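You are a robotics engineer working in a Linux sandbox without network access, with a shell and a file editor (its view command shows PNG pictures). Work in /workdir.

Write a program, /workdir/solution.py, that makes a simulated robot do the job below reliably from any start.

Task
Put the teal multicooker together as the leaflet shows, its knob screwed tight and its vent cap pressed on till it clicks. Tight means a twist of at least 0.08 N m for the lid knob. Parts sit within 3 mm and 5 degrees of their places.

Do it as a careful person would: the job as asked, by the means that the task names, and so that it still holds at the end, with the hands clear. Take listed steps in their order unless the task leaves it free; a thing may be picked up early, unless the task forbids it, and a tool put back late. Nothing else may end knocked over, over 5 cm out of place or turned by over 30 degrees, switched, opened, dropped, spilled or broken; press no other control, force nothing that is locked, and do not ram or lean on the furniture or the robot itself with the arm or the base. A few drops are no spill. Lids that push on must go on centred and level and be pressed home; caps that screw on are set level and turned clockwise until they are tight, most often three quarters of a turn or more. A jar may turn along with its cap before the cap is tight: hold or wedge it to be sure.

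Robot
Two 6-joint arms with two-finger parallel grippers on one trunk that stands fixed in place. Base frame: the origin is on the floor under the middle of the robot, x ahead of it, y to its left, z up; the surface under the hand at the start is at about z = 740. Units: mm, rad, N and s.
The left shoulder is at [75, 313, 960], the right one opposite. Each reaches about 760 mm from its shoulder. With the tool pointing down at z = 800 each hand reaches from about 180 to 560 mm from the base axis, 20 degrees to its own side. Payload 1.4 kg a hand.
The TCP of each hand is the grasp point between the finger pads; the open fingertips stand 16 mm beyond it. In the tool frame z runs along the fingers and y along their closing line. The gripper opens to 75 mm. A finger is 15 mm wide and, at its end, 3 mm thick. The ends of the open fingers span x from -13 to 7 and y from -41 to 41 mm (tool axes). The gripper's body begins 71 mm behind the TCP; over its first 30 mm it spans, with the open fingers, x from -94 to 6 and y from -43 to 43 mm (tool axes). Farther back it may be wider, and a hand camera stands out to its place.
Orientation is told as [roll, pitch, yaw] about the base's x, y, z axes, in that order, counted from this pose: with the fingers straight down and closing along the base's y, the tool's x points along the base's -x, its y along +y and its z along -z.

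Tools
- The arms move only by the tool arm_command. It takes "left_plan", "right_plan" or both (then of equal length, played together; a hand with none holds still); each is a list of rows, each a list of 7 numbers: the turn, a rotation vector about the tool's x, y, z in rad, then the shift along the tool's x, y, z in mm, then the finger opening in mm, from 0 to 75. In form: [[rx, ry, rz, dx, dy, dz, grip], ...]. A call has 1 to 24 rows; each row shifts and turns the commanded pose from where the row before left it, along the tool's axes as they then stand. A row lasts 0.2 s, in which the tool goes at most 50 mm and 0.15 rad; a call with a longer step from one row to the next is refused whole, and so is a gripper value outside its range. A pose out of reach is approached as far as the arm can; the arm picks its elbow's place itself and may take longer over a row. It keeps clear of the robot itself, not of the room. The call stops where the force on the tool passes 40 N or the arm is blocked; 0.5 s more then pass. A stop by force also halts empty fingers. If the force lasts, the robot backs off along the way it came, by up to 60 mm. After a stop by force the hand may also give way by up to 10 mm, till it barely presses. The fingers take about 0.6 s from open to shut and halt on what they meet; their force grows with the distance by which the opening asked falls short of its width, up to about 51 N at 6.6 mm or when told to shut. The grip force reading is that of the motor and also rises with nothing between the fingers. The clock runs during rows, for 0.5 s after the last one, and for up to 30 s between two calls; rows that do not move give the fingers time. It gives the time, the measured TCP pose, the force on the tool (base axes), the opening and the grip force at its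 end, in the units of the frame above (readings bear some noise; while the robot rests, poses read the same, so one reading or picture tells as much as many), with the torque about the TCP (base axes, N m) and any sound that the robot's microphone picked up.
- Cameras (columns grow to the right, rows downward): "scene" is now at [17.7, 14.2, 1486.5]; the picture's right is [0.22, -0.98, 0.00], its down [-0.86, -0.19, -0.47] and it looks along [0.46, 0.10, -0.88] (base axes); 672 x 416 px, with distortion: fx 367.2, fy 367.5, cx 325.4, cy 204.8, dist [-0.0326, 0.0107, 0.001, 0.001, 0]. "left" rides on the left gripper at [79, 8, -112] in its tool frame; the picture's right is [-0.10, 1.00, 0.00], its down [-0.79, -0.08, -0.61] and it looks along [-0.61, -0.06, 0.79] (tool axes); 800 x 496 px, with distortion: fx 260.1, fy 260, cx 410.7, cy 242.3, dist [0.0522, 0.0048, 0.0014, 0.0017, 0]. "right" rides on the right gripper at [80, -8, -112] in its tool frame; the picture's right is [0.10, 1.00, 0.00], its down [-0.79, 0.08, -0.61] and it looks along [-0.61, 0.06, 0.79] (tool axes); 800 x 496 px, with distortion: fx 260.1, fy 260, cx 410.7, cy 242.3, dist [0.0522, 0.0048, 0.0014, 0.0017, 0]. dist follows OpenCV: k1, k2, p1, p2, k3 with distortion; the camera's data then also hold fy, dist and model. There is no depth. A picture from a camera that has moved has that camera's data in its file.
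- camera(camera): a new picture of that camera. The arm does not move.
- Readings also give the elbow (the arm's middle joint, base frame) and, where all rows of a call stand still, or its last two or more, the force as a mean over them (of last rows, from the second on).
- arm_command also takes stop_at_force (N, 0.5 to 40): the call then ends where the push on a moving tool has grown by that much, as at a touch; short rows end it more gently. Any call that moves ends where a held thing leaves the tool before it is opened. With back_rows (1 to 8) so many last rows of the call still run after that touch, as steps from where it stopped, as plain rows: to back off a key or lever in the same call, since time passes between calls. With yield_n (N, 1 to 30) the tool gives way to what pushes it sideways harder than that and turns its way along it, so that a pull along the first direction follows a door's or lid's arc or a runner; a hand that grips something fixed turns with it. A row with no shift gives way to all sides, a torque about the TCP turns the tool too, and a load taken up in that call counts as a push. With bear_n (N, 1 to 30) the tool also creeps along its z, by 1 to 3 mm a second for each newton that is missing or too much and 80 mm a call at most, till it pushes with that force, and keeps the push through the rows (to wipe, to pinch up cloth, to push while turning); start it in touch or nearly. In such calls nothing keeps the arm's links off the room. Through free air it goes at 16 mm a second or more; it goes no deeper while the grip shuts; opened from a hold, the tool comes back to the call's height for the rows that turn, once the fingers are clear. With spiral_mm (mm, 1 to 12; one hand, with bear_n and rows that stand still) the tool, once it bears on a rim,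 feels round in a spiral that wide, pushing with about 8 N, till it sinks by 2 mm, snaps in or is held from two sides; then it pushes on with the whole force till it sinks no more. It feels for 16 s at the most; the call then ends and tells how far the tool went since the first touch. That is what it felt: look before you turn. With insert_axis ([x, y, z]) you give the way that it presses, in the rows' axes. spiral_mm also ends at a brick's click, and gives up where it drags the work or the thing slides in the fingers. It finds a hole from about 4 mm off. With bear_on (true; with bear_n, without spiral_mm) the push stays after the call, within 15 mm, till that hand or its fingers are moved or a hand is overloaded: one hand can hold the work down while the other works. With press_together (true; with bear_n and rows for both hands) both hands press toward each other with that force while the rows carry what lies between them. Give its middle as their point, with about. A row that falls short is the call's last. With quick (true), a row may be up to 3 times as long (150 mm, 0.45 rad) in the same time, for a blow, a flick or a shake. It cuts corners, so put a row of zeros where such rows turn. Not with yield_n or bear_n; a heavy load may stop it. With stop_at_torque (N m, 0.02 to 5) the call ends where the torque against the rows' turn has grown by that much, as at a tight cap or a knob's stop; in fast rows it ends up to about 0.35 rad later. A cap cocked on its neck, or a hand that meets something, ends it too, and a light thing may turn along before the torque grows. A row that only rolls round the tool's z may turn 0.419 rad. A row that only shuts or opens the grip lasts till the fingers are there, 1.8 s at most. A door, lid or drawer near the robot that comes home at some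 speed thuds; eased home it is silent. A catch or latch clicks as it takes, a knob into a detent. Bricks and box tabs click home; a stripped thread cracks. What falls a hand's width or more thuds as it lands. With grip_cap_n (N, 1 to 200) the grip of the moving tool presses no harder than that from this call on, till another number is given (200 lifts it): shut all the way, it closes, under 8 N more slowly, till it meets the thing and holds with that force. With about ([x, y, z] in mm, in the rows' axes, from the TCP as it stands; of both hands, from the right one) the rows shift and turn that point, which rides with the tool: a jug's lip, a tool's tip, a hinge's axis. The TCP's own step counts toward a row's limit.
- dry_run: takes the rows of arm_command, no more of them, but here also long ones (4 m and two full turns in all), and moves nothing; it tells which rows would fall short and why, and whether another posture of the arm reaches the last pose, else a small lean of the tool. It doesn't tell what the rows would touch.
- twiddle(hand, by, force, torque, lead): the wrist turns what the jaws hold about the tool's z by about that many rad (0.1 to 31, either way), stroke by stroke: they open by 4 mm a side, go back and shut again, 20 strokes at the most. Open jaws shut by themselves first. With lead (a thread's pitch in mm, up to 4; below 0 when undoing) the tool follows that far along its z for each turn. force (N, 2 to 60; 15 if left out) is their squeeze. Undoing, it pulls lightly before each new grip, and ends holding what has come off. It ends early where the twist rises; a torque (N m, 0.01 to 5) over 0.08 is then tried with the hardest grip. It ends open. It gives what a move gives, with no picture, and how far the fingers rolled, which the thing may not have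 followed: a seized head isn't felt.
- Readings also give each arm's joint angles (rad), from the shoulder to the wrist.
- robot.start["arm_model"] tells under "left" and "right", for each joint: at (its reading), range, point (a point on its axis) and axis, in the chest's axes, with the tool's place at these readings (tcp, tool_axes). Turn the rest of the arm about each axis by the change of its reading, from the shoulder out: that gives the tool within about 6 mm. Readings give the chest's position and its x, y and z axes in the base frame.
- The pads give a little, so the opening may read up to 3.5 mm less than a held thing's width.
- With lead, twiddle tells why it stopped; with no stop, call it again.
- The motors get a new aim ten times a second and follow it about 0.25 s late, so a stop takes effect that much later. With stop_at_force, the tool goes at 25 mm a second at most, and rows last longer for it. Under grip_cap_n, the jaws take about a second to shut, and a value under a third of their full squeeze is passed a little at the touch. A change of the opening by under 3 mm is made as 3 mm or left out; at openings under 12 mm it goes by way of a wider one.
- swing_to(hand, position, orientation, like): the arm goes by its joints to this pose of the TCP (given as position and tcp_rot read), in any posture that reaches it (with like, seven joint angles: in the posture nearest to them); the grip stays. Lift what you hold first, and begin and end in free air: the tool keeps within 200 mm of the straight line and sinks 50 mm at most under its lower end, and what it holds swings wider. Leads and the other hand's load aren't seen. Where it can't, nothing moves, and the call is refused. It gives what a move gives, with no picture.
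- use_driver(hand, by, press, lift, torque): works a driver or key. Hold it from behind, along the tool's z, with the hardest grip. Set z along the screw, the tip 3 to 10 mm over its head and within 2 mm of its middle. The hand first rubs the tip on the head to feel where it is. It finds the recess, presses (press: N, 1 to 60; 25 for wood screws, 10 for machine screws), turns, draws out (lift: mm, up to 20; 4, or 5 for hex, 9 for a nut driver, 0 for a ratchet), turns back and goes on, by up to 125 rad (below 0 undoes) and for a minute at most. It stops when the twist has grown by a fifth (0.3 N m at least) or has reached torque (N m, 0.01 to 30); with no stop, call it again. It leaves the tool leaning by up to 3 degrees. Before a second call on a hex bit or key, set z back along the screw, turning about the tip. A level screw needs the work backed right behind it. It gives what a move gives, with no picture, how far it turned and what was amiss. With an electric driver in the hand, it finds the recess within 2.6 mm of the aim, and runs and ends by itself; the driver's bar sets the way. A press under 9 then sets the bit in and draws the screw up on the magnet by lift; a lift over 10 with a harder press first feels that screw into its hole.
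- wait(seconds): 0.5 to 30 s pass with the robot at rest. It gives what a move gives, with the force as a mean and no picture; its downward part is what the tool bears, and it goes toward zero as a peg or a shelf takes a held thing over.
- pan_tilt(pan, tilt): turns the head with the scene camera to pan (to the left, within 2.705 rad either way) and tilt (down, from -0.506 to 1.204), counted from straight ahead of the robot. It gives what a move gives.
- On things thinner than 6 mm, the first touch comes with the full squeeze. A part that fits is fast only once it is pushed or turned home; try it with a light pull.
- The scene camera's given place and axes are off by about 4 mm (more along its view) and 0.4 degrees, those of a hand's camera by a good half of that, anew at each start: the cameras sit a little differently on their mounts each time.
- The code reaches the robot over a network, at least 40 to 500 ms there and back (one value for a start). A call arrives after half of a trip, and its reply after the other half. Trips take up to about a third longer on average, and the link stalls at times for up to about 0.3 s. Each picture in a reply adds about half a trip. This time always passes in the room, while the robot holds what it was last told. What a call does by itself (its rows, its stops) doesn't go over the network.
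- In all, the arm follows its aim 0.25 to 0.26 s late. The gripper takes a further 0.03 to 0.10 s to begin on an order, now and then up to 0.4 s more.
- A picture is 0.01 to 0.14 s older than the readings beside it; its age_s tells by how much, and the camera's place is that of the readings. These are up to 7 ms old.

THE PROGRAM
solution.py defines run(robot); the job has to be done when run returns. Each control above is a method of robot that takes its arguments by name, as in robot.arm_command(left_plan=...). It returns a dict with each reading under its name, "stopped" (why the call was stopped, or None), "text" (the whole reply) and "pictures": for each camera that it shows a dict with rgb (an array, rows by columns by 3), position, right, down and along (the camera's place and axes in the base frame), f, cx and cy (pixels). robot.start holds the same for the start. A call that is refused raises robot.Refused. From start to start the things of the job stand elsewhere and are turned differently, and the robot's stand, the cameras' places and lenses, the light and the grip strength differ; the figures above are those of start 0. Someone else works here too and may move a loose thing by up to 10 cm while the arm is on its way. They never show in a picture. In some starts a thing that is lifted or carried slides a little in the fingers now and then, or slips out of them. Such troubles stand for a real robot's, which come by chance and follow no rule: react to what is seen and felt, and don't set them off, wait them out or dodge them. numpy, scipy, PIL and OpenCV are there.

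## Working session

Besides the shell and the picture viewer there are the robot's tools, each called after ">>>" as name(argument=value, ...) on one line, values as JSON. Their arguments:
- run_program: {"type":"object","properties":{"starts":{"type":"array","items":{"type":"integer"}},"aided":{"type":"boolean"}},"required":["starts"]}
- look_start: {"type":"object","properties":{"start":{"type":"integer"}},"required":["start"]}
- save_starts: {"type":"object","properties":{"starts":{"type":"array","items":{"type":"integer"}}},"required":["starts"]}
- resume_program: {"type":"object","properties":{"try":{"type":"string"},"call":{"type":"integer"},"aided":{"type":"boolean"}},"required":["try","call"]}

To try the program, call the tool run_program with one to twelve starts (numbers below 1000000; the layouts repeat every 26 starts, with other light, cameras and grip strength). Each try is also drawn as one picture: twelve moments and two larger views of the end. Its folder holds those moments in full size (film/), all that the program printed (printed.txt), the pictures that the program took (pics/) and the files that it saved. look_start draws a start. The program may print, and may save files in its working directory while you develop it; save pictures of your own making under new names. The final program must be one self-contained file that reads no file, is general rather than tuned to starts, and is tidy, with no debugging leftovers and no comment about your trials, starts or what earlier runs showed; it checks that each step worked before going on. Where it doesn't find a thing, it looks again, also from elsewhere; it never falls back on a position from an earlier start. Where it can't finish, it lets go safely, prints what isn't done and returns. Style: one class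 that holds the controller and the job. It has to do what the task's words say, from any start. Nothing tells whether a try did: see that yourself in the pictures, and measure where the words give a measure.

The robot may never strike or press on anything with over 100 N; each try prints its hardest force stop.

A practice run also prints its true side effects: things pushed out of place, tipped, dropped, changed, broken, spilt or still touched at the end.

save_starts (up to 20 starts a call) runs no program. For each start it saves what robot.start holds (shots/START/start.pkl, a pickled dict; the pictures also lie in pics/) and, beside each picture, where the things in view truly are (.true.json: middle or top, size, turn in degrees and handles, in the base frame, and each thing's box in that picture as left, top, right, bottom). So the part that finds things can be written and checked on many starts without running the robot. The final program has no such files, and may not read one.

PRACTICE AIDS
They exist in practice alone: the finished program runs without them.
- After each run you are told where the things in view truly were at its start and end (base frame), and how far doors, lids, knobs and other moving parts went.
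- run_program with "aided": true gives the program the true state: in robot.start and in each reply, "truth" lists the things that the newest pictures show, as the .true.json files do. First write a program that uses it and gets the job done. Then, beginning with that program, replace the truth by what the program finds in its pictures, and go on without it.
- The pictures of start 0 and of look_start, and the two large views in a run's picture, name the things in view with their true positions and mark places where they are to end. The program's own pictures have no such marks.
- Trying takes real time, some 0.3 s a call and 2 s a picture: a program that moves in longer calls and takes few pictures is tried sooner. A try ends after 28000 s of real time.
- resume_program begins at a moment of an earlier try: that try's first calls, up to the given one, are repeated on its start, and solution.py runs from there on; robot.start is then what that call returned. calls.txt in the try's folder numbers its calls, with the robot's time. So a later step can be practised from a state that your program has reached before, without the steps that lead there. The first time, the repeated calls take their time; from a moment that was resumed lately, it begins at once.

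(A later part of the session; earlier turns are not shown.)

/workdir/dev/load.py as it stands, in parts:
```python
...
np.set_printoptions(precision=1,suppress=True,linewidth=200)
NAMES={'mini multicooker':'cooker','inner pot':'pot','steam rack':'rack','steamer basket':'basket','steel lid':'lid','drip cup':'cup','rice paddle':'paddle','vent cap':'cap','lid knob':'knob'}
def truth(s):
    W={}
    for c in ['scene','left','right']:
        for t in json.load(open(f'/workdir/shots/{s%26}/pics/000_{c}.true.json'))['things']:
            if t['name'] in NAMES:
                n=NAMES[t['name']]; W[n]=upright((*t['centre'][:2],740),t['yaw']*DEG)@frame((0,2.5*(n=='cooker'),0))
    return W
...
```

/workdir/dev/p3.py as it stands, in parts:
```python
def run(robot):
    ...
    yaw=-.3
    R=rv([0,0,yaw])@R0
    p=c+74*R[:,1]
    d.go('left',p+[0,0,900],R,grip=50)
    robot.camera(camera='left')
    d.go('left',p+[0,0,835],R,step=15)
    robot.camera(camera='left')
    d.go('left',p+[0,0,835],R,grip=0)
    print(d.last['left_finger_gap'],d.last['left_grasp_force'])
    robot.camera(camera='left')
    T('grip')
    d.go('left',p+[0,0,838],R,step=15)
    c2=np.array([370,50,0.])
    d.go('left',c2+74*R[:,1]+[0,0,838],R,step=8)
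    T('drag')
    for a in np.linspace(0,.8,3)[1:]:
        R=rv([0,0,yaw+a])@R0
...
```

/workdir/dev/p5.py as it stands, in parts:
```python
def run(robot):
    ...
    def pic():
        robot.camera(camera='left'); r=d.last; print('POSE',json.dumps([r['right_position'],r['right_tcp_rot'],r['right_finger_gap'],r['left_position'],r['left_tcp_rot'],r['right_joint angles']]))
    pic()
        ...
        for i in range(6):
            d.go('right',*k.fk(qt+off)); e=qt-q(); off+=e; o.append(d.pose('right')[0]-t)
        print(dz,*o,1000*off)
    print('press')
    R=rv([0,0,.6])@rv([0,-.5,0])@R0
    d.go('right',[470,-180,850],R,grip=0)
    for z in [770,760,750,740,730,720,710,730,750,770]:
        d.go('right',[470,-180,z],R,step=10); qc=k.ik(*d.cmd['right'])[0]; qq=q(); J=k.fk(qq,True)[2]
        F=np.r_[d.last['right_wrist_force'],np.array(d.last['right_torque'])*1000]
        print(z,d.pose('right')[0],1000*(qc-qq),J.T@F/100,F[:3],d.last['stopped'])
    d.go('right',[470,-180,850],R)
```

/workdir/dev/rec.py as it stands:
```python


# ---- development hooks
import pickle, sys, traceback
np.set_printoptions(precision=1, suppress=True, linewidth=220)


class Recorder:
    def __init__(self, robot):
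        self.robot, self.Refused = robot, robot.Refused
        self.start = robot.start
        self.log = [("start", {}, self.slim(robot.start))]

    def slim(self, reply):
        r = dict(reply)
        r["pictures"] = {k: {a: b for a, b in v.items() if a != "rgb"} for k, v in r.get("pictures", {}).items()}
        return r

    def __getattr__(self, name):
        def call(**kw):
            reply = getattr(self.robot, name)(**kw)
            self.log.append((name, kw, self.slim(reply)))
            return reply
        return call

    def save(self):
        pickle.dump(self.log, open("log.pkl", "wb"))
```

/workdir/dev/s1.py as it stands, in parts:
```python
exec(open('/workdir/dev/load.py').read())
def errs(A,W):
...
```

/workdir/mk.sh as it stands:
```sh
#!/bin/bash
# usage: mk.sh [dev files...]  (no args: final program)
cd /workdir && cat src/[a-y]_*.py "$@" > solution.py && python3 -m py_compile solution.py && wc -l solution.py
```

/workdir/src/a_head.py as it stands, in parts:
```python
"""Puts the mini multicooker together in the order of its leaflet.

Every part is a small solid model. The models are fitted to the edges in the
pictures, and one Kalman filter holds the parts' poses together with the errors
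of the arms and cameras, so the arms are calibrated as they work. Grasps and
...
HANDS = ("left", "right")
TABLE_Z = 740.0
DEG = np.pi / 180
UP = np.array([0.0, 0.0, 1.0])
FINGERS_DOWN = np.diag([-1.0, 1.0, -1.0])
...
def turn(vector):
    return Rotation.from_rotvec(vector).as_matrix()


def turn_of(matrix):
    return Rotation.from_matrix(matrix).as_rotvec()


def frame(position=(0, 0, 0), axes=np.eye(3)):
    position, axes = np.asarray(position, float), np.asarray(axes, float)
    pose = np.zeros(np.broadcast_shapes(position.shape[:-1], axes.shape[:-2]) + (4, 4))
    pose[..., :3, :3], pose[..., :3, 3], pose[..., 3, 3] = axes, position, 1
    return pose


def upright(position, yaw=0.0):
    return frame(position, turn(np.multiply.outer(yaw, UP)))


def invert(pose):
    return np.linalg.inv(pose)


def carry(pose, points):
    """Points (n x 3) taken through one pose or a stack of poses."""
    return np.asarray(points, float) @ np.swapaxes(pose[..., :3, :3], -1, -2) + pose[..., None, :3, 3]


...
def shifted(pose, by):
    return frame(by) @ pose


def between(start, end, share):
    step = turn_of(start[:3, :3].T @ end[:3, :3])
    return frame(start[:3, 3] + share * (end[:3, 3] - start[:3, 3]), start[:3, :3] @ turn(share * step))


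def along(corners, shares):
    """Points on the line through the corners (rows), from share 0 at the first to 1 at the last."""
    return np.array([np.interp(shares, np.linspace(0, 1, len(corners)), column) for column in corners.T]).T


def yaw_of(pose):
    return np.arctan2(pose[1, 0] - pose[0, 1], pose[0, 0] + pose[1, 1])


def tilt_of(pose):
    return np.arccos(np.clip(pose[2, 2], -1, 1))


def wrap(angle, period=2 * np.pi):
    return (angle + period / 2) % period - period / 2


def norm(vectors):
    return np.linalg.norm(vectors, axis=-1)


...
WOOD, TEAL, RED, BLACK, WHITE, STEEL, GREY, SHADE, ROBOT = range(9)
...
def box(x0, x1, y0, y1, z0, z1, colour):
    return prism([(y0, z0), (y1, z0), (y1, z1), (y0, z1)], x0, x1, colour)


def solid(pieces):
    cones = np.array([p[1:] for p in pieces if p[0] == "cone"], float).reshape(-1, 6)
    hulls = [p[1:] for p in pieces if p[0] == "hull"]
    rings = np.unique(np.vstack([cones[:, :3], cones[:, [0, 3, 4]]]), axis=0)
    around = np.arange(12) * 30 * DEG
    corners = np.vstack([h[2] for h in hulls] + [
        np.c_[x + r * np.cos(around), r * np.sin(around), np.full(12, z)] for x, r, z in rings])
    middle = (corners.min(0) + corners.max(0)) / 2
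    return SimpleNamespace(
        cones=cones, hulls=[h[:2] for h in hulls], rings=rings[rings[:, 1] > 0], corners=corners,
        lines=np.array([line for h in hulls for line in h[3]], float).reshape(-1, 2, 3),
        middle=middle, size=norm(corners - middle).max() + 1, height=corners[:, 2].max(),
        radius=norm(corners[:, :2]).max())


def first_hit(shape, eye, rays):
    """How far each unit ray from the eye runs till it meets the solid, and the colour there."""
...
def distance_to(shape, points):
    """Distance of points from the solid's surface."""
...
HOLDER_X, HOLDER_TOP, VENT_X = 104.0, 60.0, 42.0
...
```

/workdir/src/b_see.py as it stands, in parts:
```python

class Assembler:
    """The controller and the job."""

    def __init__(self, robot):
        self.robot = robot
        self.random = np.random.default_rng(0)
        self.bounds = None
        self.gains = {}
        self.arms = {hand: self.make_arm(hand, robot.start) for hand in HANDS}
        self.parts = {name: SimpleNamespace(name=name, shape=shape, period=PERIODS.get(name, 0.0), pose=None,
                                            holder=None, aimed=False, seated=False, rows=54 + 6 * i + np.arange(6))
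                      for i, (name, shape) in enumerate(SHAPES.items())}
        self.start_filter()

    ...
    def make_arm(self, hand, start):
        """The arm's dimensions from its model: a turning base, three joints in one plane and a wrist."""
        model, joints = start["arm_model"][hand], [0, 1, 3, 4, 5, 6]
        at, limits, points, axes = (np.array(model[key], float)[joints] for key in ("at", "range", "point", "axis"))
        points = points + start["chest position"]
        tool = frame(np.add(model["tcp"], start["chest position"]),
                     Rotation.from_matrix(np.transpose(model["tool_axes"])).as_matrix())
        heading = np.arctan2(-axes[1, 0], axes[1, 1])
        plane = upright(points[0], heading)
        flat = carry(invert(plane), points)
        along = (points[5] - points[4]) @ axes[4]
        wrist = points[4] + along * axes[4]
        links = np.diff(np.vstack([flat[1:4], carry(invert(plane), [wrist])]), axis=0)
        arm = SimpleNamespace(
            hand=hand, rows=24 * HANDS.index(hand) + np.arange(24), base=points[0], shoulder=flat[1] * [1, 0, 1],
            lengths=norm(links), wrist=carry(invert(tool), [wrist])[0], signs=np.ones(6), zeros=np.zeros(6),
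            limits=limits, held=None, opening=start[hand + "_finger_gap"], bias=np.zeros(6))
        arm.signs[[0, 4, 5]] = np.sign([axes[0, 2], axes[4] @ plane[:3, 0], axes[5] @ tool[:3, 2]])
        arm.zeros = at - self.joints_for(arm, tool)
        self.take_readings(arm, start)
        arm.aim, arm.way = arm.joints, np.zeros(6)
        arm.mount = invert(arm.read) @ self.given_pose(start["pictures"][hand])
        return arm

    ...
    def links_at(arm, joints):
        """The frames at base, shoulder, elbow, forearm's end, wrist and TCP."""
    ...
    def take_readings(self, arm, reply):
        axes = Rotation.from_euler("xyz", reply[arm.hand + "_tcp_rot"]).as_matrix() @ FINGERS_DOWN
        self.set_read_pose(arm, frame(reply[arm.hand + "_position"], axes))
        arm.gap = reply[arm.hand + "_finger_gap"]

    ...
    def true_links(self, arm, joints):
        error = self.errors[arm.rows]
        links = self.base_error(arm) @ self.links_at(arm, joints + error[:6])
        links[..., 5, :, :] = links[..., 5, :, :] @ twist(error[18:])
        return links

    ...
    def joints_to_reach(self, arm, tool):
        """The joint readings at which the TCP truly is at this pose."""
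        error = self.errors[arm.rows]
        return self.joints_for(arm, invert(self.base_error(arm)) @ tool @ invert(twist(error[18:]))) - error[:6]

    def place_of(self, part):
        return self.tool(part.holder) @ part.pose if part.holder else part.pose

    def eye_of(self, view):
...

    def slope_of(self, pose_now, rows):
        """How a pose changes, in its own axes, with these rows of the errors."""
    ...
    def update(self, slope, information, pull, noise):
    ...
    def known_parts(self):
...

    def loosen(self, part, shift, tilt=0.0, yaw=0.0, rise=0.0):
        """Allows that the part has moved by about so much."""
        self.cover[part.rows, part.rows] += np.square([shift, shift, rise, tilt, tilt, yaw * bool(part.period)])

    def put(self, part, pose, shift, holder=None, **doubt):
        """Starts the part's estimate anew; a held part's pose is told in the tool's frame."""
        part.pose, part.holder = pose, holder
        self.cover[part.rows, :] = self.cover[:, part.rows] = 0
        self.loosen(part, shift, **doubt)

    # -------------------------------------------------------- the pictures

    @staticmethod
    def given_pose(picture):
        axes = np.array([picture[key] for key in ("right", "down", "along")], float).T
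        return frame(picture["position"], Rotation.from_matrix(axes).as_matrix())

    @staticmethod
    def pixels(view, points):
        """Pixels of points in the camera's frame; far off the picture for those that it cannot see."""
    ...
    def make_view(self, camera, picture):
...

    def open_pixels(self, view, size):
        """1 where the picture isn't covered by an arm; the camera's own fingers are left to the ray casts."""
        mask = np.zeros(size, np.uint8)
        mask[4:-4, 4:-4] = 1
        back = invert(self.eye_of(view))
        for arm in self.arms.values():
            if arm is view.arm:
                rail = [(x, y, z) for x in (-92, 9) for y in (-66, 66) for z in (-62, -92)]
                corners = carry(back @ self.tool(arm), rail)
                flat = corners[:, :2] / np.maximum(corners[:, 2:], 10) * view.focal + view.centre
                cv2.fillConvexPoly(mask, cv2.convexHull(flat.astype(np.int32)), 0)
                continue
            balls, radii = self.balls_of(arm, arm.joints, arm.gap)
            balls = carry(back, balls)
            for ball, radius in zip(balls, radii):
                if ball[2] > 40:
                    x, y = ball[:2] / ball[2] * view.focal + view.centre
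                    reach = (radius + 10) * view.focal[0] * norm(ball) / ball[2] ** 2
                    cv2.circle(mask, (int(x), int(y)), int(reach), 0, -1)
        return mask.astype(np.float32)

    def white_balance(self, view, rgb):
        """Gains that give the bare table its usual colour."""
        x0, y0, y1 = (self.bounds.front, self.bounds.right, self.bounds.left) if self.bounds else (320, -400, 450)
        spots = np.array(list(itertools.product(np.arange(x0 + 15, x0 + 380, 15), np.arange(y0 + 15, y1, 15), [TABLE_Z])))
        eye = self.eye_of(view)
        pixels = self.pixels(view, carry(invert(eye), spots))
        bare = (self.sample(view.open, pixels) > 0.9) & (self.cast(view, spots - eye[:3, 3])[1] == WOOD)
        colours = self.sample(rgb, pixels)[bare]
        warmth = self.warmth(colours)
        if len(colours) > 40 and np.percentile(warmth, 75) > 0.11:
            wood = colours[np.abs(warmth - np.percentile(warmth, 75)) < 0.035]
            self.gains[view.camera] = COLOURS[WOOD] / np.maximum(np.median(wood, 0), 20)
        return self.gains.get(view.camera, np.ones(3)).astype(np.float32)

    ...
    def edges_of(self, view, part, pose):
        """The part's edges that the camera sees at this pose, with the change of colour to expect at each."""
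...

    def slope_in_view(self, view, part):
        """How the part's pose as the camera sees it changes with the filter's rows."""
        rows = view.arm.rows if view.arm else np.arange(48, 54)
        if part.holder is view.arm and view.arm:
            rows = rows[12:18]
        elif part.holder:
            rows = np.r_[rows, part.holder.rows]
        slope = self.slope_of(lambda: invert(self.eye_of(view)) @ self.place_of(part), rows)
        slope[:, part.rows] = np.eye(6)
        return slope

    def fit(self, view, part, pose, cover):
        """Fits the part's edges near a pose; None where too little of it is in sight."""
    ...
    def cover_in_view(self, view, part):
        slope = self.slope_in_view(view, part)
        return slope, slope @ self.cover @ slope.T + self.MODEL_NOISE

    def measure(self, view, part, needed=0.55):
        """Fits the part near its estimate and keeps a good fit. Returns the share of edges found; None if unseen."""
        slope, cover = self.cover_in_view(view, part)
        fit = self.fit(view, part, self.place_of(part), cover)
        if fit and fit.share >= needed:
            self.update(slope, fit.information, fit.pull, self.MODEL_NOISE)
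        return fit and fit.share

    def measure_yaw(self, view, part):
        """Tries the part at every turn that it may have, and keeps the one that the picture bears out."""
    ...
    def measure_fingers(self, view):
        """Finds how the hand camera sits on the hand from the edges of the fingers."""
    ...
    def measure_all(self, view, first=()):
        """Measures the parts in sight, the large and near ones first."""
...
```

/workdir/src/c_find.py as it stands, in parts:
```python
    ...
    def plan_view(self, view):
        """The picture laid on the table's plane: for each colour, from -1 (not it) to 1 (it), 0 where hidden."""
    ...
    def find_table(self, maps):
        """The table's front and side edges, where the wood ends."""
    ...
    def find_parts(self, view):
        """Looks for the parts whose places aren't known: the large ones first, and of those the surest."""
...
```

View /tmp/s9.png

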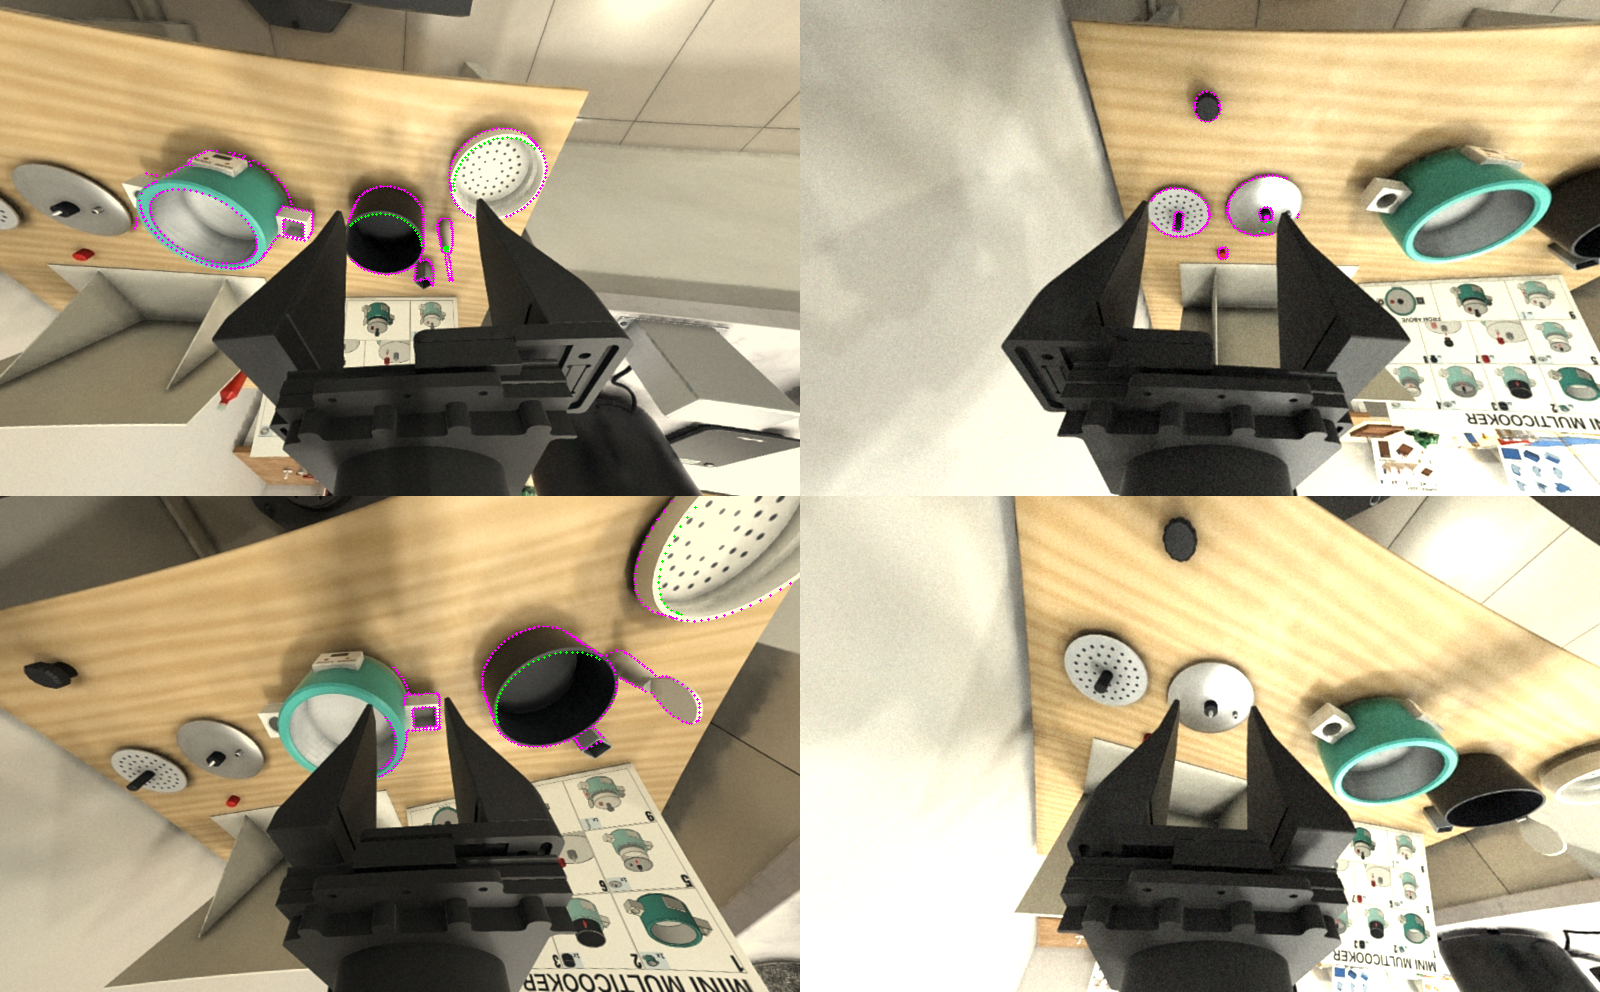

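```bash
cd /workdir && python3 - <<'EOF'
p='/workdir/src/b_see.py'; s=open(p).read()
old=s[s.index("    def open_pixels"):s.index("    def white_balance")]
s=s.replace(old,'''    def open_pixels(self, view, size):
        """1 where the picture isn't covered by an arm; the camera's own fingers are left to the ray casts."""
        grid = np.stack(np.meshgrid(np.arange(1.5, size[1], 4), np.arange(1.5, size[0], 4)), -1)
        flat = cv2.undistortPoints(((grid - view.centre) / view.focal).reshape(-1, 1, 2), np.eye(3), np.array(view.dist))
        rays = np.c_[flat[:, 0], np.ones(len(flat))]
        rays = rays @ self.eye_of(view)[:3, :3].T / norm(rays)[:, None]
        eye, hidden = self.eye_of(view)[:3, 3], np.zeros(len(rays), bool)
        for arm in self.arms.values():
            if arm is view.arm:
                tool = self.tool(arm)
                hidden |= np.isfinite(first_hit(RAIL, carry(invert(tool), [eye])[0], rays @ tool[:3, :3])[0])
            else:
                balls, radii = self.balls_of(arm, arm.joints, arm.gap)
                hidden |= (rays @ (balls - eye).T > np.sqrt(np.abs(norm(balls - eye) ** 2 - (radii + 10) ** 2))).any(1)
        mask = 1 - hidden.reshape(grid.shape[:2]).astype(np.float32)
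        mask[[0, -1]] = mask[:, [0, -1]] = 0
        return cv2.resize(mask, size[::-1])

''')
s=s.replace('''    def slope_in_view(self, view, part):''','''    def model_noise(self, view, pose):
        """How far a fit may be off however well the edges agree; more in a coarser picture."""
        return self.MODEL_NOISE * max(1.0, norm(pose[:3, 3] - self.eye_of(view)[:3, 3]) / 180) ** 2

    def slope_in_view(self, view, part):''')
s=s.replace("return slope, slope @ self.cover @ slope.T + self.MODEL_NOISE","return slope, slope @ self.cover @ slope.T + self.model_noise(view, self.place_of(part))")
s=s.replace("self.update(slope, fit.information, fit.pull, self.MODEL_NOISE)","self.update(slope, fit.information, fit.pull, self.model_noise(view, fit.pose))")
s=s.replace('''    # -------------------------------------------------------- the pictures
''','''    def hand_over(self, part, holder):
        """Tells the part's pose from now on in this arm's tool frame, or with None in the base frame."""
        arm, old = holder or part.holder, part.pose

        def pose_now():
            return (invert(self.tool(arm)) if holder else self.tool(arm)) @ old

        change = np.eye(len(self.cover))
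        change[part.rows] += self.slope_of(pose_now, arm.rows)
        self.cover = change @ self.cover @ change.T
        part.pose, part.holder, arm.held = pose_now(), holder, holder and part

    # -------------------------------------------------------- the pictures
''')
s=s.replace("bias=np.zeros(6))","bias=np.zeros(6), push=0.0)")
open(p,'w').write(s)
p='/workdir/src/c_find.py'; s=open(p).read()
s=s.replace("                    self.MODEL_NOISE)\n","                    self.model_noise(view, fit.pose))\n")
open(p,'w').write(s)
p='/workdir/src/a_head.py'; s=open(p).read()
s=s.replace("count = 12","count = 12").replace("around = np.arange(12) * 30 * DEG","around = np.arange(24) * 15 * DEG").replace("np.full(12, z)","np.full(24, z)")
s+='''RAIL = solid(box(-92, 9, -62, 62, -95, -60, ROBOT))

# How a part is held: the pads' middle at this distance from its axis and height, the width between the
# fingers, their opening around it, and the headings (degrees, in the part's frame) that the hand may have.
ANY_HEADING = range(0, 360, 15)
GRIPS = {
    "cooker": [(73.5, 84, 13.5, 34, ANY_HEADING)],
    "pot": [(63.8, 79, 3.3, 22, ANY_HEADING)],
    "rack": [(0, 41, 15.4, 34, ANY_HEADING)],
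    "basket": [(64.8, 35, 4.5, 22, ANY_HEADING)],
    "lid": [(0, 30, 22, 40, ANY_HEADING)],
    "cap": [(0, 13, 20, 38, ANY_HEADING)],
    "knob": [(0, 23, 33, 52, ANY_HEADING)],
    "cup": [(0, 44, 29.6, 46, (0, 90, 180, 270))],
    "paddle": [(0, 112, 3.5, 26, (90, 270))],
}
PAD = np.array([-1.0, 0.0, 9.0])
WEIGHTS = {"cooker": 9.0, "pot": 1.5, "rack": 0.5, "basket": 0.7, "lid": 1.0}

# The leaflet's steps in their order: the part that each goes on, its place there, and its height above
# that place where it meets the rim or pin that takes it.
SEATS = {
    "pot": ("cooker", (0, 0, 38), 67),
    "rack": ("pot", (0, 0, 4), 81),
    "basket": ("pot", (0, 0, 67), 18),
    "lid": ("basket", (0, 0, 39), 7),
    "cap": ("lid", (VENT_X, 0, 17), 12.7),
    "knob": ("lid", (0, 0, 34), 12),
    "cup": ("cooker", (-HOLDER_X, 0, 33), 27),
    "paddle": ("cooker", (HOLDER_X, 0, 33), 27),
}
'''
open(p,'w').write(s)
EOF
cat > src/d_plan.py <<'EOF'

    # ------------------------------------------------------------ planning

    # Balls (x, y, z, radius) that cover a finger, whose pad is at y = 0, and the rest of the hand.
    FINGER_BALLS = np.array(
        [(x, thick / 2, z, max(thick / 2, 2.5))
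         for z, back, thick in ((13.5, -9, 4), (8, -13, 5), (2, -17, 6), (-6, -23, 8), (-16, -32, 11),
                                (-28, -47, 17), (-43, -78, 24), (-58, -90, 26))
         for x in np.linspace(7 - max(thick / 2, 2.5), back + max(thick / 2, 2.5), 3 + (z < -20))])
    HAND_BALLS = np.array(
        [(x, y, -79, 18) for x in (-78, -43, -8) for y in (-30, 0, 30)]
        + [(-44, 0, z, 36) for z in (-110, -140, -170)]
        + [(x, 0, -125, 12) for x in (5, 30, 55)] + [(89, y, -123, 21) for y in (-12, 12)], float)
    TILTS = np.arange(-16, 49, 8) * DEG

    def hand_balls(self, gap):
        finger = self.FINGER_BALLS + [0, gap / 2, 0, 0]
        return np.vstack([finger, finger * [1, -1, 1, 1], self.HAND_BALLS])

    def balls_of(self, arm, joints, gap):
        """Middles and radii of balls that cover the arm at these joint readings."""
        links, hand = self.true_links(arm, joints), self.hand_balls(gap)
        shares = np.linspace(0, 1, 6)
        groups = [(5, hand[:, :3], hand[:, 3]), (4, [(-35, 0, -5), (-62, 0, -5)], [38, 38]),
                  (2, np.outer(shares, UP) * arm.lengths[1], [58, 48, 36, 32, 32, 42]),
                  (1, np.outer(shares[:-1], UP) * arm.lengths[0], [55, 45, 42, 42, 52])]
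        return (np.concatenate([carry(links[..., k, :, :], points) for k, points, _ in groups], -2),
                np.concatenate([radii for _, _, radii in groups]))

    def bodies_but(self, *parts):
        return [(part.shape, part.pose) for part in self.known_parts() if not part.holder and part not in parts]

    @staticmethod
    def gaps_to(bodies, balls, radii):
        """The least gap between each set of balls and the bodies, up to about 60 mm."""
        gaps, radii = np.full(balls.shape[:-1], 60.0), np.broadcast_to(radii, balls.shape[:-1])
        for shape, pose in bodies:
            local = carry(invert(pose), balls)
            near = (norm(local - shape.middle) - radii < shape.size + 60) & (local[..., 2] - radii < shape.height + 60)
            gaps[near] = np.minimum(gaps[near], distance_to(shape, local[near]) - radii[near])
        return gaps.min(-1)

    def gaps_to_room(self, balls, radii):
        """The least gap to the wall, the counter, the leaflets behind the parts and the robot's own plate."""
        x, y, z = np.moveaxis(balls, -1, 0)
        table = self.bounds
        back = max([table.front + 412] + [pose[0, 3] + 35 for _, pose in self.bodies_but()])
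        gaps = [y - table.right + 10, np.maximum(table.left + 25 - y, z - 935), np.maximum(table.left + 80 - y, z - 1200),
                np.maximum(back + 0.15 * (z - TABLE_Z) - x, z - 1020), np.maximum(x - 160, z - 895)]
        return (np.min(gaps, 0) - radii).min(-1)

    @staticmethod
    def strain(arm, joints):
        """The cost of a posture: high near a joint's end or a straight elbow, endless beyond."""
        margin = np.minimum(joints - arm.limits[:, 0], arm.limits[:, 1] - joints)
        margin[..., 2] = np.minimum(margin[..., 2], (joints[..., 2] - arm.zeros[2] - 0.2) / 2.5)
        with np.errstate(invalid="ignore"):
            return np.where(margin.min(-1) > 0.05, 4 * np.exp(-np.maximum(margin, 0) / 0.1).sum(-1), np.inf)

    def grasps_of(self, part):
        """All ways to hold the part, as arrays over the hand's heading (24 steps) and the kind of hold."""
        kinds = [(side * radius, height, width, opening, headings, tilt)
                 for radius, height, width, opening, headings in GRIPS[part.name]
                 for side in ((-1, 1) if radius else (1,)) for tilt in self.TILTS]
        ahead = np.array([frame((0, radius, height), turn((0, -tilt, 0)) @ FINGERS_DOWN) @ frame(-PAD)
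                          for radius, height, *_, tilt in kinds])
        tilts = np.array([kind[5] for kind in kinds])
        allowed = np.array([[heading in kind[4] for kind in kinds] for heading in ANY_HEADING])
        best_tilt = 0 if part.name == "knob" else 10 * DEG
        return SimpleNamespace(
            tools=upright((0, 0, 0), np.array(ANY_HEADING) * DEG)[:, None] @ ahead, kinds=kinds,
            costs=np.where(allowed, ((tilts - best_tilt) / (22 * DEG)) ** 2, np.inf))

    def costs_at(self, arm, part, pose, rise, bodies, setting=False):
        """For each grasp, the cost of having the hand on the part at this pose and so much above it."""
        grasps = self.grasps_of(part)
        joints = np.array([self.joints_to_reach(arm, shifted(pose, up * UP) @ grasps.tools) for up in (0, rise / 2, rise)])
        costs = self.strain(arm, joints).max(0)
        costs += np.nan_to_num(0.25 * joints[0, ..., 5] ** 2 + 1.5 * (joints[0, ..., 4] - np.pi / 2) ** 2)
        gaps = np.array([kind[2] + 8 if setting else kind[3] for kind in grasps.kinds])
        for gap in np.unique(gaps):
            tried = np.isfinite(costs) & (gaps == gap)
            if tried.any():
                balls, radii = self.balls_of(arm, joints[:, tried], gap)
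                things = self.gaps_to(bodies, balls, radii).min(0) - (0 if setting else 3)
                room = self.gaps_to_room(balls, radii).min(0)
                floor = (balls[..., 2] - radii - TABLE_Z).min((0, 2))
                blocked = (things < 0) | (floor < 0.5) | (room < -12)
                costs[tried] += np.where(blocked, np.inf, 4 * np.exp(-things / 5) + 4 * np.exp(-room / 10))
        return costs

    def costs_of_arms(self, *arguments, **options):
        return np.array([self.costs_at(arm, *arguments, **options) for arm in self.arms.values()])

    def best_move(self, part, taking, setting, turns, first_turn=0):
        """The cheapest arm, grasp and turn (in steps of 15 degrees) for a move between two tables of costs."""
        taking = np.roll(taking, -first_turn, 1) + self.grasps_of(part).costs
        total = np.array([taking + np.roll(setting, -steps, 1) for steps in turns])
        turn_index, hand, *grasp = np.unravel_index(total.argmin(), total.shape)
        return SimpleNamespace(cost=total.min(), arm=self.arms[HANDS[hand]], grasp=tuple(grasp),
                               yaw=turns[turn_index] * 15 * DEG)

    @staticmethod
    def turns_of(part):
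        return range(0, 24, round(part.period / (15 * DEG)) or 1)

    def route(self, arm, goal):
        """Joint waypoints to the goal that keep the arm and what it holds clear of everything."""
        bodies, best = self.bodies_but(), (np.inf, None)
        for attempt in range(90):
            size = attempt and self.random.uniform(0.1, 1.0 + attempt / 60)
            shares = np.array([[self.random.uniform(0, 0.3)], [self.random.uniform(0.7, 1)]])
            detours = size * self.random.uniform([0, -0.5, -0.3, -0.4, 0, 0], [0, 0, 0.45, 0.1, 0, 0], (2, 6))
            path = np.vstack([arm.joints, arm.joints + shares * (goal - arm.joints) + detours, goal])
            joints = along(path, np.linspace(0, 1, 46))
            tools = self.true_links(arm, joints)[:, 5]
            lengths = norm(np.diff(tools[:, :3, 3], axis=0)) + 80 * norm(np.diff(joints, axis=0))
            cost = lengths.sum() / 100 + self.strain(arm, path[1:3]).sum() * bool(attempt) / 4
            if cost >= best[0]:
                continue
            balls, radii = self.balls_of(arm, joints, max(arm.gap, arm.opening))
            if arm.held:
                places = tools @ arm.held.pose
                cost += (np.arccos(np.minimum(places[:, 2, 2], 1)).max() / (12 * DEG)) ** 2
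                balls = np.concatenate([balls, carry(places, arm.held.shape.corners[::2])], 1)
                radii = np.r_[radii, np.zeros(balls.shape[1] - len(radii))]
            gaps = np.minimum.reduce([self.gaps_to(bodies, balls, radii), self.gaps_to_room(balls, radii) + 10,
                                      (balls[..., 2] - radii - TABLE_Z).min(1)])
            cost += lengths @ np.exp((20 - gaps[1:]) / 8) / 30 + 100 * max(0, min(gaps[0], gaps[-1], 12) - 2 - gaps.min())
            if cost < best[0]:
                best = (cost, path[1:])
            if best[0] < lengths.sum() / 100 + 0.3 and not attempt:
                break
        return best[1]
EOF
cat > src/e_move.py <<'EOF'

    # -------------------------------------------------------------- moving
    # arm.aim is the command in joint angles. It runs ahead of the readings by what friction holds
    # back, by what the arm's push needs, and by a bias that is learnt from each free move's miss.

    STIFFNESS = np.array([80e3, 80e3, 80e3, 10e3, 10e3, 10e3])
    FRICTION = 0.003
    PARKED = np.array([0.0, -0.35, 1.25, 1.1, np.pi / 2, 0.0])

    def call(self, control, **arguments):
        reply = getattr(self.robot, control)(**arguments)
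        for arm in self.arms.values():
            self.take_readings(arm, reply)
        self.heard += reply["text"]
        return reply

    def send(self, arm, aims, pace=28.0):
        """Leads the command through joint angles, at about so many mm a row. False if it was cut short."""
        corners = np.vstack([arm.aim, aims])
        fine = along(corners, np.linspace(0, 1, 12 * len(corners) - 11))
        steps = self.steps_between(arm, fine)
        gone = np.r_[0, np.cumsum(np.maximum(norm(steps[:, 3:]), 330 * norm(steps[:, :3])) + 1e-9)]
        time = np.linspace(0, 1, int(gone[-1] / pace) + 2)
        eased = time - 0.55 * np.sin(2 * np.pi * time) / (2 * np.pi)
        joints = along(fine, np.interp(eased * gone[-1], gone, np.linspace(0, 1, len(fine))))
        rows = [[*map(float, step), float(arm.opening)] for step in self.steps_between(arm, joints)]
        for first in range(0, len(rows), 24):
            reply = self.call("arm_command", **{arm.hand + "_plan": rows[first:first + 24]})
            if reply["stopped"] or "out of reach" in reply["text"]:
                self.forget_aim(arm)
                return False
        arm.aim = corners[-1]
        return True

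    def forget_aim(self, arm):
        arm.aim, arm.way = arm.joints, np.zeros(6)
        arm.bias = -self.yielding(arm, arm.joints)

    def steps_between(self, arm, joints):
        poses = self.links_at(arm, joints)[:, 5]
        steps = invert(poses[:-1]) @ poses[1:]
        return np.c_[turn_of(steps[:, :3, :3]), steps[:, :3, 3]]

    def working_point(self, arm):
        """The point of the tool's frame that has to be put exactly: the held part's foot, or the pads."""
        return arm.held.pose[:3, 3] if arm.held else PAD

    def yielding(self, arm, joints):
        """How far the joints give way to the arm's upward push at its working point."""
        nudged = joints[..., None, :] + 1e-3 * np.vstack([np.zeros(6), np.eye(6)])
        heights = carry(self.links_at(arm, nudged)[..., 5, :, :], [self.working_point(arm)])[..., 0, 2]
        return arm.push * (heights[..., 1:] - heights[..., :1]) / 1e-3 / self.STIFFNESS

    def drive(self, arm, path, pace=28.0, learn=True):
        """Moves through joint readings, allowing for friction and load."""
        path = np.atleast_2d(path)
        if not np.isfinite(path).all():
            raise Setback("a pose is out of reach")
        last = path[-1] - (path[-2] if len(path) > 1 else arm.joints)
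        arm.way = np.where(np.abs(last) > 0.0015, np.sign(last), arm.way)
        arrived = self.send(arm, path + arm.bias + self.FRICTION * arm.way + self.yielding(arm, path), pace)
        if arrived and learn:
            arm.bias = arm.bias + np.clip(path[-1] - arm.joints, -0.03, 0.03) * 0.8
        return arrived

    def slide(self, arm, tool, pace=12.0, learn=True):
        """Moves the TCP straight to a true pose."""
        start = self.tool(arm)
        count = int(norm(tool[:3, 3] - start[:3, 3]) / 25 + norm(turn_of(start[:3, :3].T @ tool[:3, :3])) / 0.2) + 1
        poses = np.array([between(start, tool, (k + 1) / count) for k in range(count)])
        return self.drive(arm, self.joints_to_reach(arm, poses), pace, learn)

    def miss(self, arm, tool):
        """How far the working point lies from where it would be with the TCP at this pose."""
        point = [self.working_point(arm)]
        return (carry(self.tool(arm), point) - carry(tool, point))[0]

    def settle(self, arm, tool, within, tries=6):
        """Corrects the pose till the working point is within so many mm sideways."""
        for attempt in range(tries):
            miss = self.miss(arm, tool)
            twisted = norm(turn_of(self.tool(arm)[:3, :3].T @ tool[:3, :3]))
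            if norm(miss[:2]) < within * (1 + 0.1 * attempt) and abs(miss[2]) < 1.0 + within and twisted < 0.02:
                return True
            self.slide(arm, tool)
        return False

    def travel(self, arm, joints):
        if not np.isfinite(joints).all():
            raise Setback("a pose is out of reach")
        for other in self.arms.values():
            if other is not arm and not other.held:
                self.park(other)
        for _ in range(3):
            if self.drive(arm, self.route(arm, joints), 20.0 if arm.held else 28.0):
                return
        raise Setback(f"the {arm.hand} arm was stopped on its way")

    def park(self, arm):
        """Lifts the arm out of the way and out of the scene camera's sight."""
        if np.abs(arm.joints - self.PARKED).max() > 0.1:
            self.drive(arm, self.route(arm, self.PARKED) if self.bounds else self.PARKED)

    def set_fingers(self, arm, opening):
        arm.opening = opening
        self.call("arm_command", **{arm.hand + "_plan": [[0.0] * 6 + [float(opening)]] * 2})

    def look(self, camera, *wanted):
        """Takes a picture and measures the parts in it. view.shares tells how well each was seen."""
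        view = self.make_view(camera, self.robot.camera(camera=camera)["pictures"][camera])
        if view.arm and not view.arm.held and np.trace(self.cover[np.ix_(*[view.arm.rows[12:15]] * 2)]) > 1.5:
            self.measure_fingers(view)
        view.shares = self.measure_all(view, [part.name for part in wanted])
        return view
EOF
cat > src/f_job.py <<'EOF'

    # -------------------------------------------------- taking and setting

    def survey(self):
        """Looks over the table from the head, with both arms out of the way."""
        for arm in self.arms.values():
            self.park(arm)
        view = self.look("scene")
        for name, share in view.shares.items():
            part = self.parts[name]
            if share is not None and share < 0.45 and not part.seated:
                part.pose = None
        self.find_parts(view)

    def seat_of(self, part):
        """Where the part belongs: on the part under it, and as near to the cooker's own axis as that allows."""
        under, place, _ = SEATS[part.name]
        under, cooker = self.place_of(self.parts[under]), self.place_of(self.parts["cooker"])
        seat = carry(under, [place])[0]
        if part.name in ("rack", "basket", "lid"):
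            seat[:2] += np.clip((cooker[:2, 3] - seat[:2]) / 2, -0.5, 0.5)
        return upright(seat, yaw_of(cooker))

    def lift_of(self, part):
        """How far the part has to rise to come free."""
        over = part.pose[2, 3] > TABLE_Z + 15 and part.name in SEATS
        return max(self.seat_of(part)[2, 3] + SEATS[part.name][2] - part.pose[2, 3], 0) + 15 if over else 25.0

    def hover_of(self, part):
        """How far above its grasp the hand stops to look."""
        return max(part.shape.height - GRIPS[part.name][0][1] + 40, self.lift_of(part))

    def take(self, part, move):
        """Grasps the part and lifts it."""
        arm, grasps = move.arm, self.grasps_of(part)
        _, height, width, opening, _, _ = grasps.kinds[move.grasp[1]]
        grasp, planned, hover = grasps.tools[move.grasp], part.pose, self.hover_of(part)
        arm.opening = opening
        self.travel(arm, self.joints_to_reach(arm, shifted(planned @ grasp, hover * UP)))
        for rise, within in ((hover, 4.0), (part.shape.height - height + 16, 1.5), (0.0, 1.0)):
            self.settle(arm, shifted(part.pose @ grasp, rise * UP), within)
            view = self.look(arm.hand, part)
            if (view.shares[part.name] or 0) < 0.55 and (rise or view.shares[part.name] is not None):
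                self.slide(arm, shifted(self.tool(arm), (hover - rise) * UP))
                part.pose = None
                raise Setback(f"the {part.name} isn't where it was")
            if not part.aimed:
                self.measure_yaw(view, part)
            if abs(wrap(yaw_of(part.pose) - yaw_of(planned))) > 12 * DEG:
                raise Setback(f"the {part.name} is turned otherwise than it seemed")
        self.settle(arm, part.pose @ grasp, 1.0)
        lift = self.lift_of(part)
        self.set_fingers(arm, 0)
        if not width - 4 < arm.gap < width + 3:
            self.set_fingers(arm, opening)
            self.slide(arm, shifted(self.tool(arm), hover * UP))
            self.loosen(part, 4.0)
            raise Setback(f"the grasp on the {part.name} missed")
        self.hand_over(part, arm)
        arm.width, part.seated = arm.gap, False
        self.loosen(part, 1.0, tilt=1 * DEG, yaw=3 * DEG, rise=0.3)
        self.look(arm.hand, part)
        arm.push = WEIGHTS.get(part.name, 0.0)
        self.settle(arm, shifted(self.tool(arm), lift * UP), 3.0, 3)
        self.watch(arm)

    def watch(self, arm, *others):
        """Checks that the part is still in the hand, and measures how it sits there."""
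        part = arm.held
        self.loosen(part, 0.5, tilt=1.2 * DEG, yaw=1 * DEG, rise=0.5)
        view = self.look(arm.hand, part, *others)
        if (view.shares[part.name] or 0) < 0.55:
            self.loosen(part, 3.0, tilt=4 * DEG, yaw=3 * DEG, rise=3.0)
            view.shares[part.name] = self.measure(view, part)
        return view

    def tool_for(self, arm, pose):
        """The TCP's pose that has the held part at this pose; a round part keeps its turn."""
        part = arm.held
        yaw = wrap(yaw_of(self.place_of(part)) - yaw_of(pose))
        yaw = round(yaw / part.period) * part.period if part.period else yaw
        return pose @ upright((0, 0, 0), yaw) @ invert(part.pose)

    def lower(self, arm, place, height, step):
        """Lowers the held part, along the line over its place, to this height. False if it is held up."""
        wanted = self.place_of(arm.held)[2, 3] - place()[2, 3]
        while wanted > height:
            wanted = max(wanted - step, height)
            tool = self.tool_for(arm, shifted(place(), wanted * UP))
            self.slide(arm, tool, 6.0, learn=False)
            if self.miss(arm, tool)[2] > 4.0:
                return False
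        return True

    def set_down(self, arm, place, entry, yaw, under=()):
        """Carries the held part over its place and lowers it there; place() tells the newest estimate."""
        part = arm.held
        above = shifted(place() @ upright((0, 0, 0), yaw), (entry + 22) * UP) @ invert(part.pose)
        self.travel(arm, self.joints_to_reach(arm, above))
        self.watch(arm, *under)
        for attempt in range(8):
            aside = 1.2 * np.sqrt(attempt / 2) * np.array([np.cos(2.4 * attempt), np.sin(2.4 * attempt), 0])

            def aimed():
                return shifted(place(), aside)

            self.settle(arm, self.tool_for(arm, shifted(aimed(), (entry + 7) * UP)), 2.0)
            self.watch(arm, *under)
            self.settle(arm, self.tool_for(arm, shifted(aimed(), (entry + 3) * UP)), 0.6, 9)
            self.lower(arm, aimed, entry - 7, 10.0)
            if not entry or self.place_of(part)[2, 3] - place()[2, 3] < entry - 3:
                break
        else:
            raise Setback(f"the {part.name} doesn't go in")
        self.lower(arm, aimed, -5.0, 20.0)

    def let_go(self, arm, place):
        """Opens the fingers and lifts the hand off the part."""
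        part = arm.held
        arm.push = 0.0
        self.slide(arm, self.tool(arm), learn=False)
        self.set_fingers(arm, max(arm.width + 11, 16))
        self.hand_over(part, None)
        self.loosen(part, 1.5, tilt=1.5 * DEG, yaw=2 * DEG, rise=1.5)
        part.pose = upright((*part.pose[:2, 3], place[2, 3]), yaw_of(part.pose))
        self.slide(arm, shifted(self.tool(arm), (part.shape.height - GRIPS[part.name][0][1] + 30) * UP))

    def install(self, part):
        under, _, entry = SEATS[part.name]
        for attempt in range(4):
            try:
                if part.pose is None:
                    self.survey()
                bodies = self.bodies_but(part)
                taking = self.costs_of_arms(part, part.pose, self.hover_of(part), bodies)
                setting = self.costs_of_arms(part, self.seat_of(part), entry + 22, bodies, setting=True)
                move = self.best_move(part, taking, setting, self.turns_of(part))
                if not np.isfinite(move.cost):
                    raise Setback(f"no way to move the {part.name}")
                self.take(part, move)
                self.set_down(move.arm, lambda: self.seat_of(part), entry, move.yaw, [self.parts[under]])
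                self.let_go(move.arm, self.seat_of(part))
                self.look(move.arm.hand, part)
                part.seated = True
                return
            except Setback as setback:
                print(setback)
EOF
python3 - <<'EOF'
p='/workdir/src/b_see.py'; s=open(p).read()
s=s.replace('''

class Assembler:''','''

Setback = RuntimeError


class Assembler:''',1)
s=s.replace("        self.gains = {}\n","        self.gains = {}\n        self.heard = \"\"\n")
open(p,'w').write(s)
EOF
cat > dev/dbg.py <<'EOF'


NAMES={'mini multicooker':'cooker','inner pot':'pot','steam rack':'rack','steamer basket':'basket','steel lid':'lid','drip cup':'cup','rice paddle':'paddle','vent cap':'cap','lid knob':'knob'}
import time as _time
def instrument(A, rec, pics=True):
    out = open("trace.txt", "w")
    def log(*a): print("%3d" % (len(rec.log) - 1), *a, file=out, flush=True)
    A.log = log; A.T = {}; A.views = []
    def wrapm(name, after=None, before=None):
        f = getattr(A, name)
        def g(*a, **k):
            if before: before(*a, **k)
            r = f(*a, **k)
            if after: after(r, *a, **k)
            return r
        setattr(A, name, g)
    def rel(p):
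        if p.name not in SEATS or A.parts[SEATS[p.name][0]].pose is None: return ""
        P = A.place_of(p); d = P[:3, 3] - A.seat_of(p)[:3, 3]
        if norm(d[:2]) > 30: return ""
        return "off %s tilt %.1f yaw %.1f" % (d, tilt_of(P) / DEG, wrap(yaw_of(P) - yaw_of(A.seat_of(p)), p.period) / DEG if p.period else 0)
    A.rel = rel
    def looked(v, cam, *w):
        T = {NAMES[t["name"]]: t for t in rec.log[-1][2].get("truth", []) if t["name"] in NAMES} if not isinstance(rec.log[-1][2].get("truth"), dict) else {}
        A.T.update(T); o = ""
        for p in w:
            if p.pose is None: continue
            P = A.place_of(p); o += " | %s %s %s" % (p.name, P[:3, 3], rel(p))
            if p.holder: o += " inhand %s %s" % (p.pose[:3, 3], turn_of(p.pose[:3, :3] @ A.h0.T) / DEG)
            if p.name in T:
                t = T[p.name]; m = carry(P, [p.shape.middle])[0]
                o += " ERR %s ttilt %s" % (m - t["centre"], t.get("tilt")) + (" dyaw %.0f" % (wrap(yaw_of(P) - t["yaw"] * DEG, p.period) / DEG) if p.period else "")
        log("look", cam, " ".join("%s%.2f" % (n[:3], x) for n, x in v.shares.items() if x), o)
        if pics:
            im = np.clip(v.rgb[:, :, ::-1] * 0.85, 0, 255).astype(np.uint8)
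            im = cv2.resize(im, None, fx=2, fy=2, interpolation=cv2.INTER_CUBIC)
            for p in A.known_parts():
                if p in w or v.shares.get(p.name):
                    e = A.edges_of(v, p, A.place_of(p))
                    if len(e.points):
                        for u, t in zip(A.pixels(v, carry(invert(A.eye_of(v)) @ A.place_of(p), e.points)), e.trust):
                            cv2.circle(im, tuple(((u + .5) * 2 - .5).round().astype(int)), 1, (255, 0, 255) if t > .9 else (0, 255, 0), -1)
            cv2.imwrite("o%03d.jpg" % (len(rec.log) - 1), im)
    wrapm("look", looked)
    def handed(r, part, holder):
        if holder: A.h0 = part.pose[:3, :3].copy()
    wrapm("hand_over", handed)
    def slid(r, arm, tool, *a, **k):
        log("  slide", arm.hand[0], "miss", A.miss(arm, tool), "bias", arm.bias * 1000, "push", arm.push, "gap", arm.gap, rel(arm.held) if arm.held else "", "" if r else "STOPPED")
    wrapm("slide", slid)
    def called(r, control, **k):
        lines = [l for l in r["text"].split("\n") if not any(x in l for x in ("_position", "_tcp_rot", "_wrist_force", "_torque", "_finger_gap", "_grasp_force", "_joint angles", "_elbow", "chest", "head pan", "time:", "joints allow"))]
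        if any(lines) or r["stopped"]: log("  TEXT", r["stopped"], lines)
    wrapm("call", called)
    def taking(part, move):
        g = A.grasps_of(part); log("TAKE", part.name, move.arm.hand, "cost %.1f" % move.cost, "heading", move.grasp[0] * 15, "kind", g.kinds[move.grasp[1]][0], "tilt %.0f" % (g.kinds[move.grasp[1]][5] / DEG), "yaw %.0f" % (move.yaw / DEG), "t %.0f" % _time.process_time())
    wrapm("take", None, taking)
    wrapm("set_down", None, lambda arm, *a, **k: log("SET", arm.held.name))
    wrapm("set_fingers", lambda r, arm, o: log("  fingers", o, arm.gap))
    wrapm("travel", lambda r, arm, q: log("  travel", arm.hand, q * 100, "bias", arm.bias * 1000))
EOF
cat > dev/p7.py <<'EOF'


def run(robot):
    rec = Recorder(robot)
    A = Assembler(rec); instrument(A, rec)
    try:
        for h in HANDS: A.measure_fingers(A.make_view(h, robot.start["pictures"][h]))
        A.call("pan_tilt", pan=0.05, tilt=1.0)
        A.survey()
        for n in ("pot", "rack", "basket", "lid"):
            A.install(A.parts[n])
        A.survey()
    finally:
        rec.save()
EOF
./mk.sh dev/rec.py dev/dbg.py dev/p7.py
cat > dev/t10.py <<'EOF'
exec(open('/workdir/dev/load.py').read())
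for s in eval(sys.argv[1]):
    st=start(s); A=Assembler(SimpleNamespace(start=st)); W=truth(s)
    v=A.make_view('scene',st['pictures']['scene']); A.bounds=A.find_table(A.plan_view(v)); A.bounds.right=min(A.bounds.right,-425);A.bounds.left=A.bounds.right+1050
    for n,p in A.parts.items():
        if n in W: A.put(p,W[n],1)
    o='%2d'%s; t=time.time()
    for n,(u,_,entry) in SEATS.items():
        p=A.parts[n]
        if p.pose is None: continue
        b=A.bodies_but(p); tk=A.costs_of_arms(p,p.pose,A.hover_of(p),b); se=A.costs_of_arms(p,A.seat_of(p),entry+22,b,setting=True)
        m=A.best_move(p,tk,se,A.turns_of(p)); g=A.grasps_of(p)
        o+=' | %s %s %.1f t%d'%(n[:3],m.arm.hand[0],m.cost,round(g.kinds[m.grasp[1]][5]/DEG))+('' if np.isfinite(m.cost) else ' (%.0f %.0f)'%((tk+g.costs).min(),(se+g.costs).min()))
        p.pose=A.seat_of(p)
    print(o,'%.1fs'%(time.time()-t))
print(A.arms['left'].limits.round(2).tolist(),A.arms['left'].zeros.round(2).tolist(),A.links_at(A.arms['left'],A.PARKED)[:,:3,3])
EOF
python3 dev/t10.py "range(12)"
```

```text
1375 solution.pyTraceback (most recent call last):
  File "/workdir/dev/t10.py", line 11, in <module>
    b=A.bodies_but(p); tk=A.costs_of_arms(p,p.pose,A.hover_of(p),b); se=A.costs_of_arms(p,A.seat_of(p),entry+22,b,setting=True)
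                          ~~~~~~~~~~~~~~~^^^^^^^^^^^^^^^^^^^^^^^^^^
  File "<string>", line 972, in costs_of_arms
  File "<string>", line 956, in costs_at
  File "<string>", line 386, in joints_to_reach
  File "<string>", line 331, in joints_for
  File "<string>", line 27, in turn
  File "scipy/spatial/transform/_rotation.pyx", line 1280, in scipy.spatial.transform._rotation.Rotation.from_rotvec
ValueError: Expected `rot_vec` to have shape (3,) or (N, 3), got (24, 18, 3)
```

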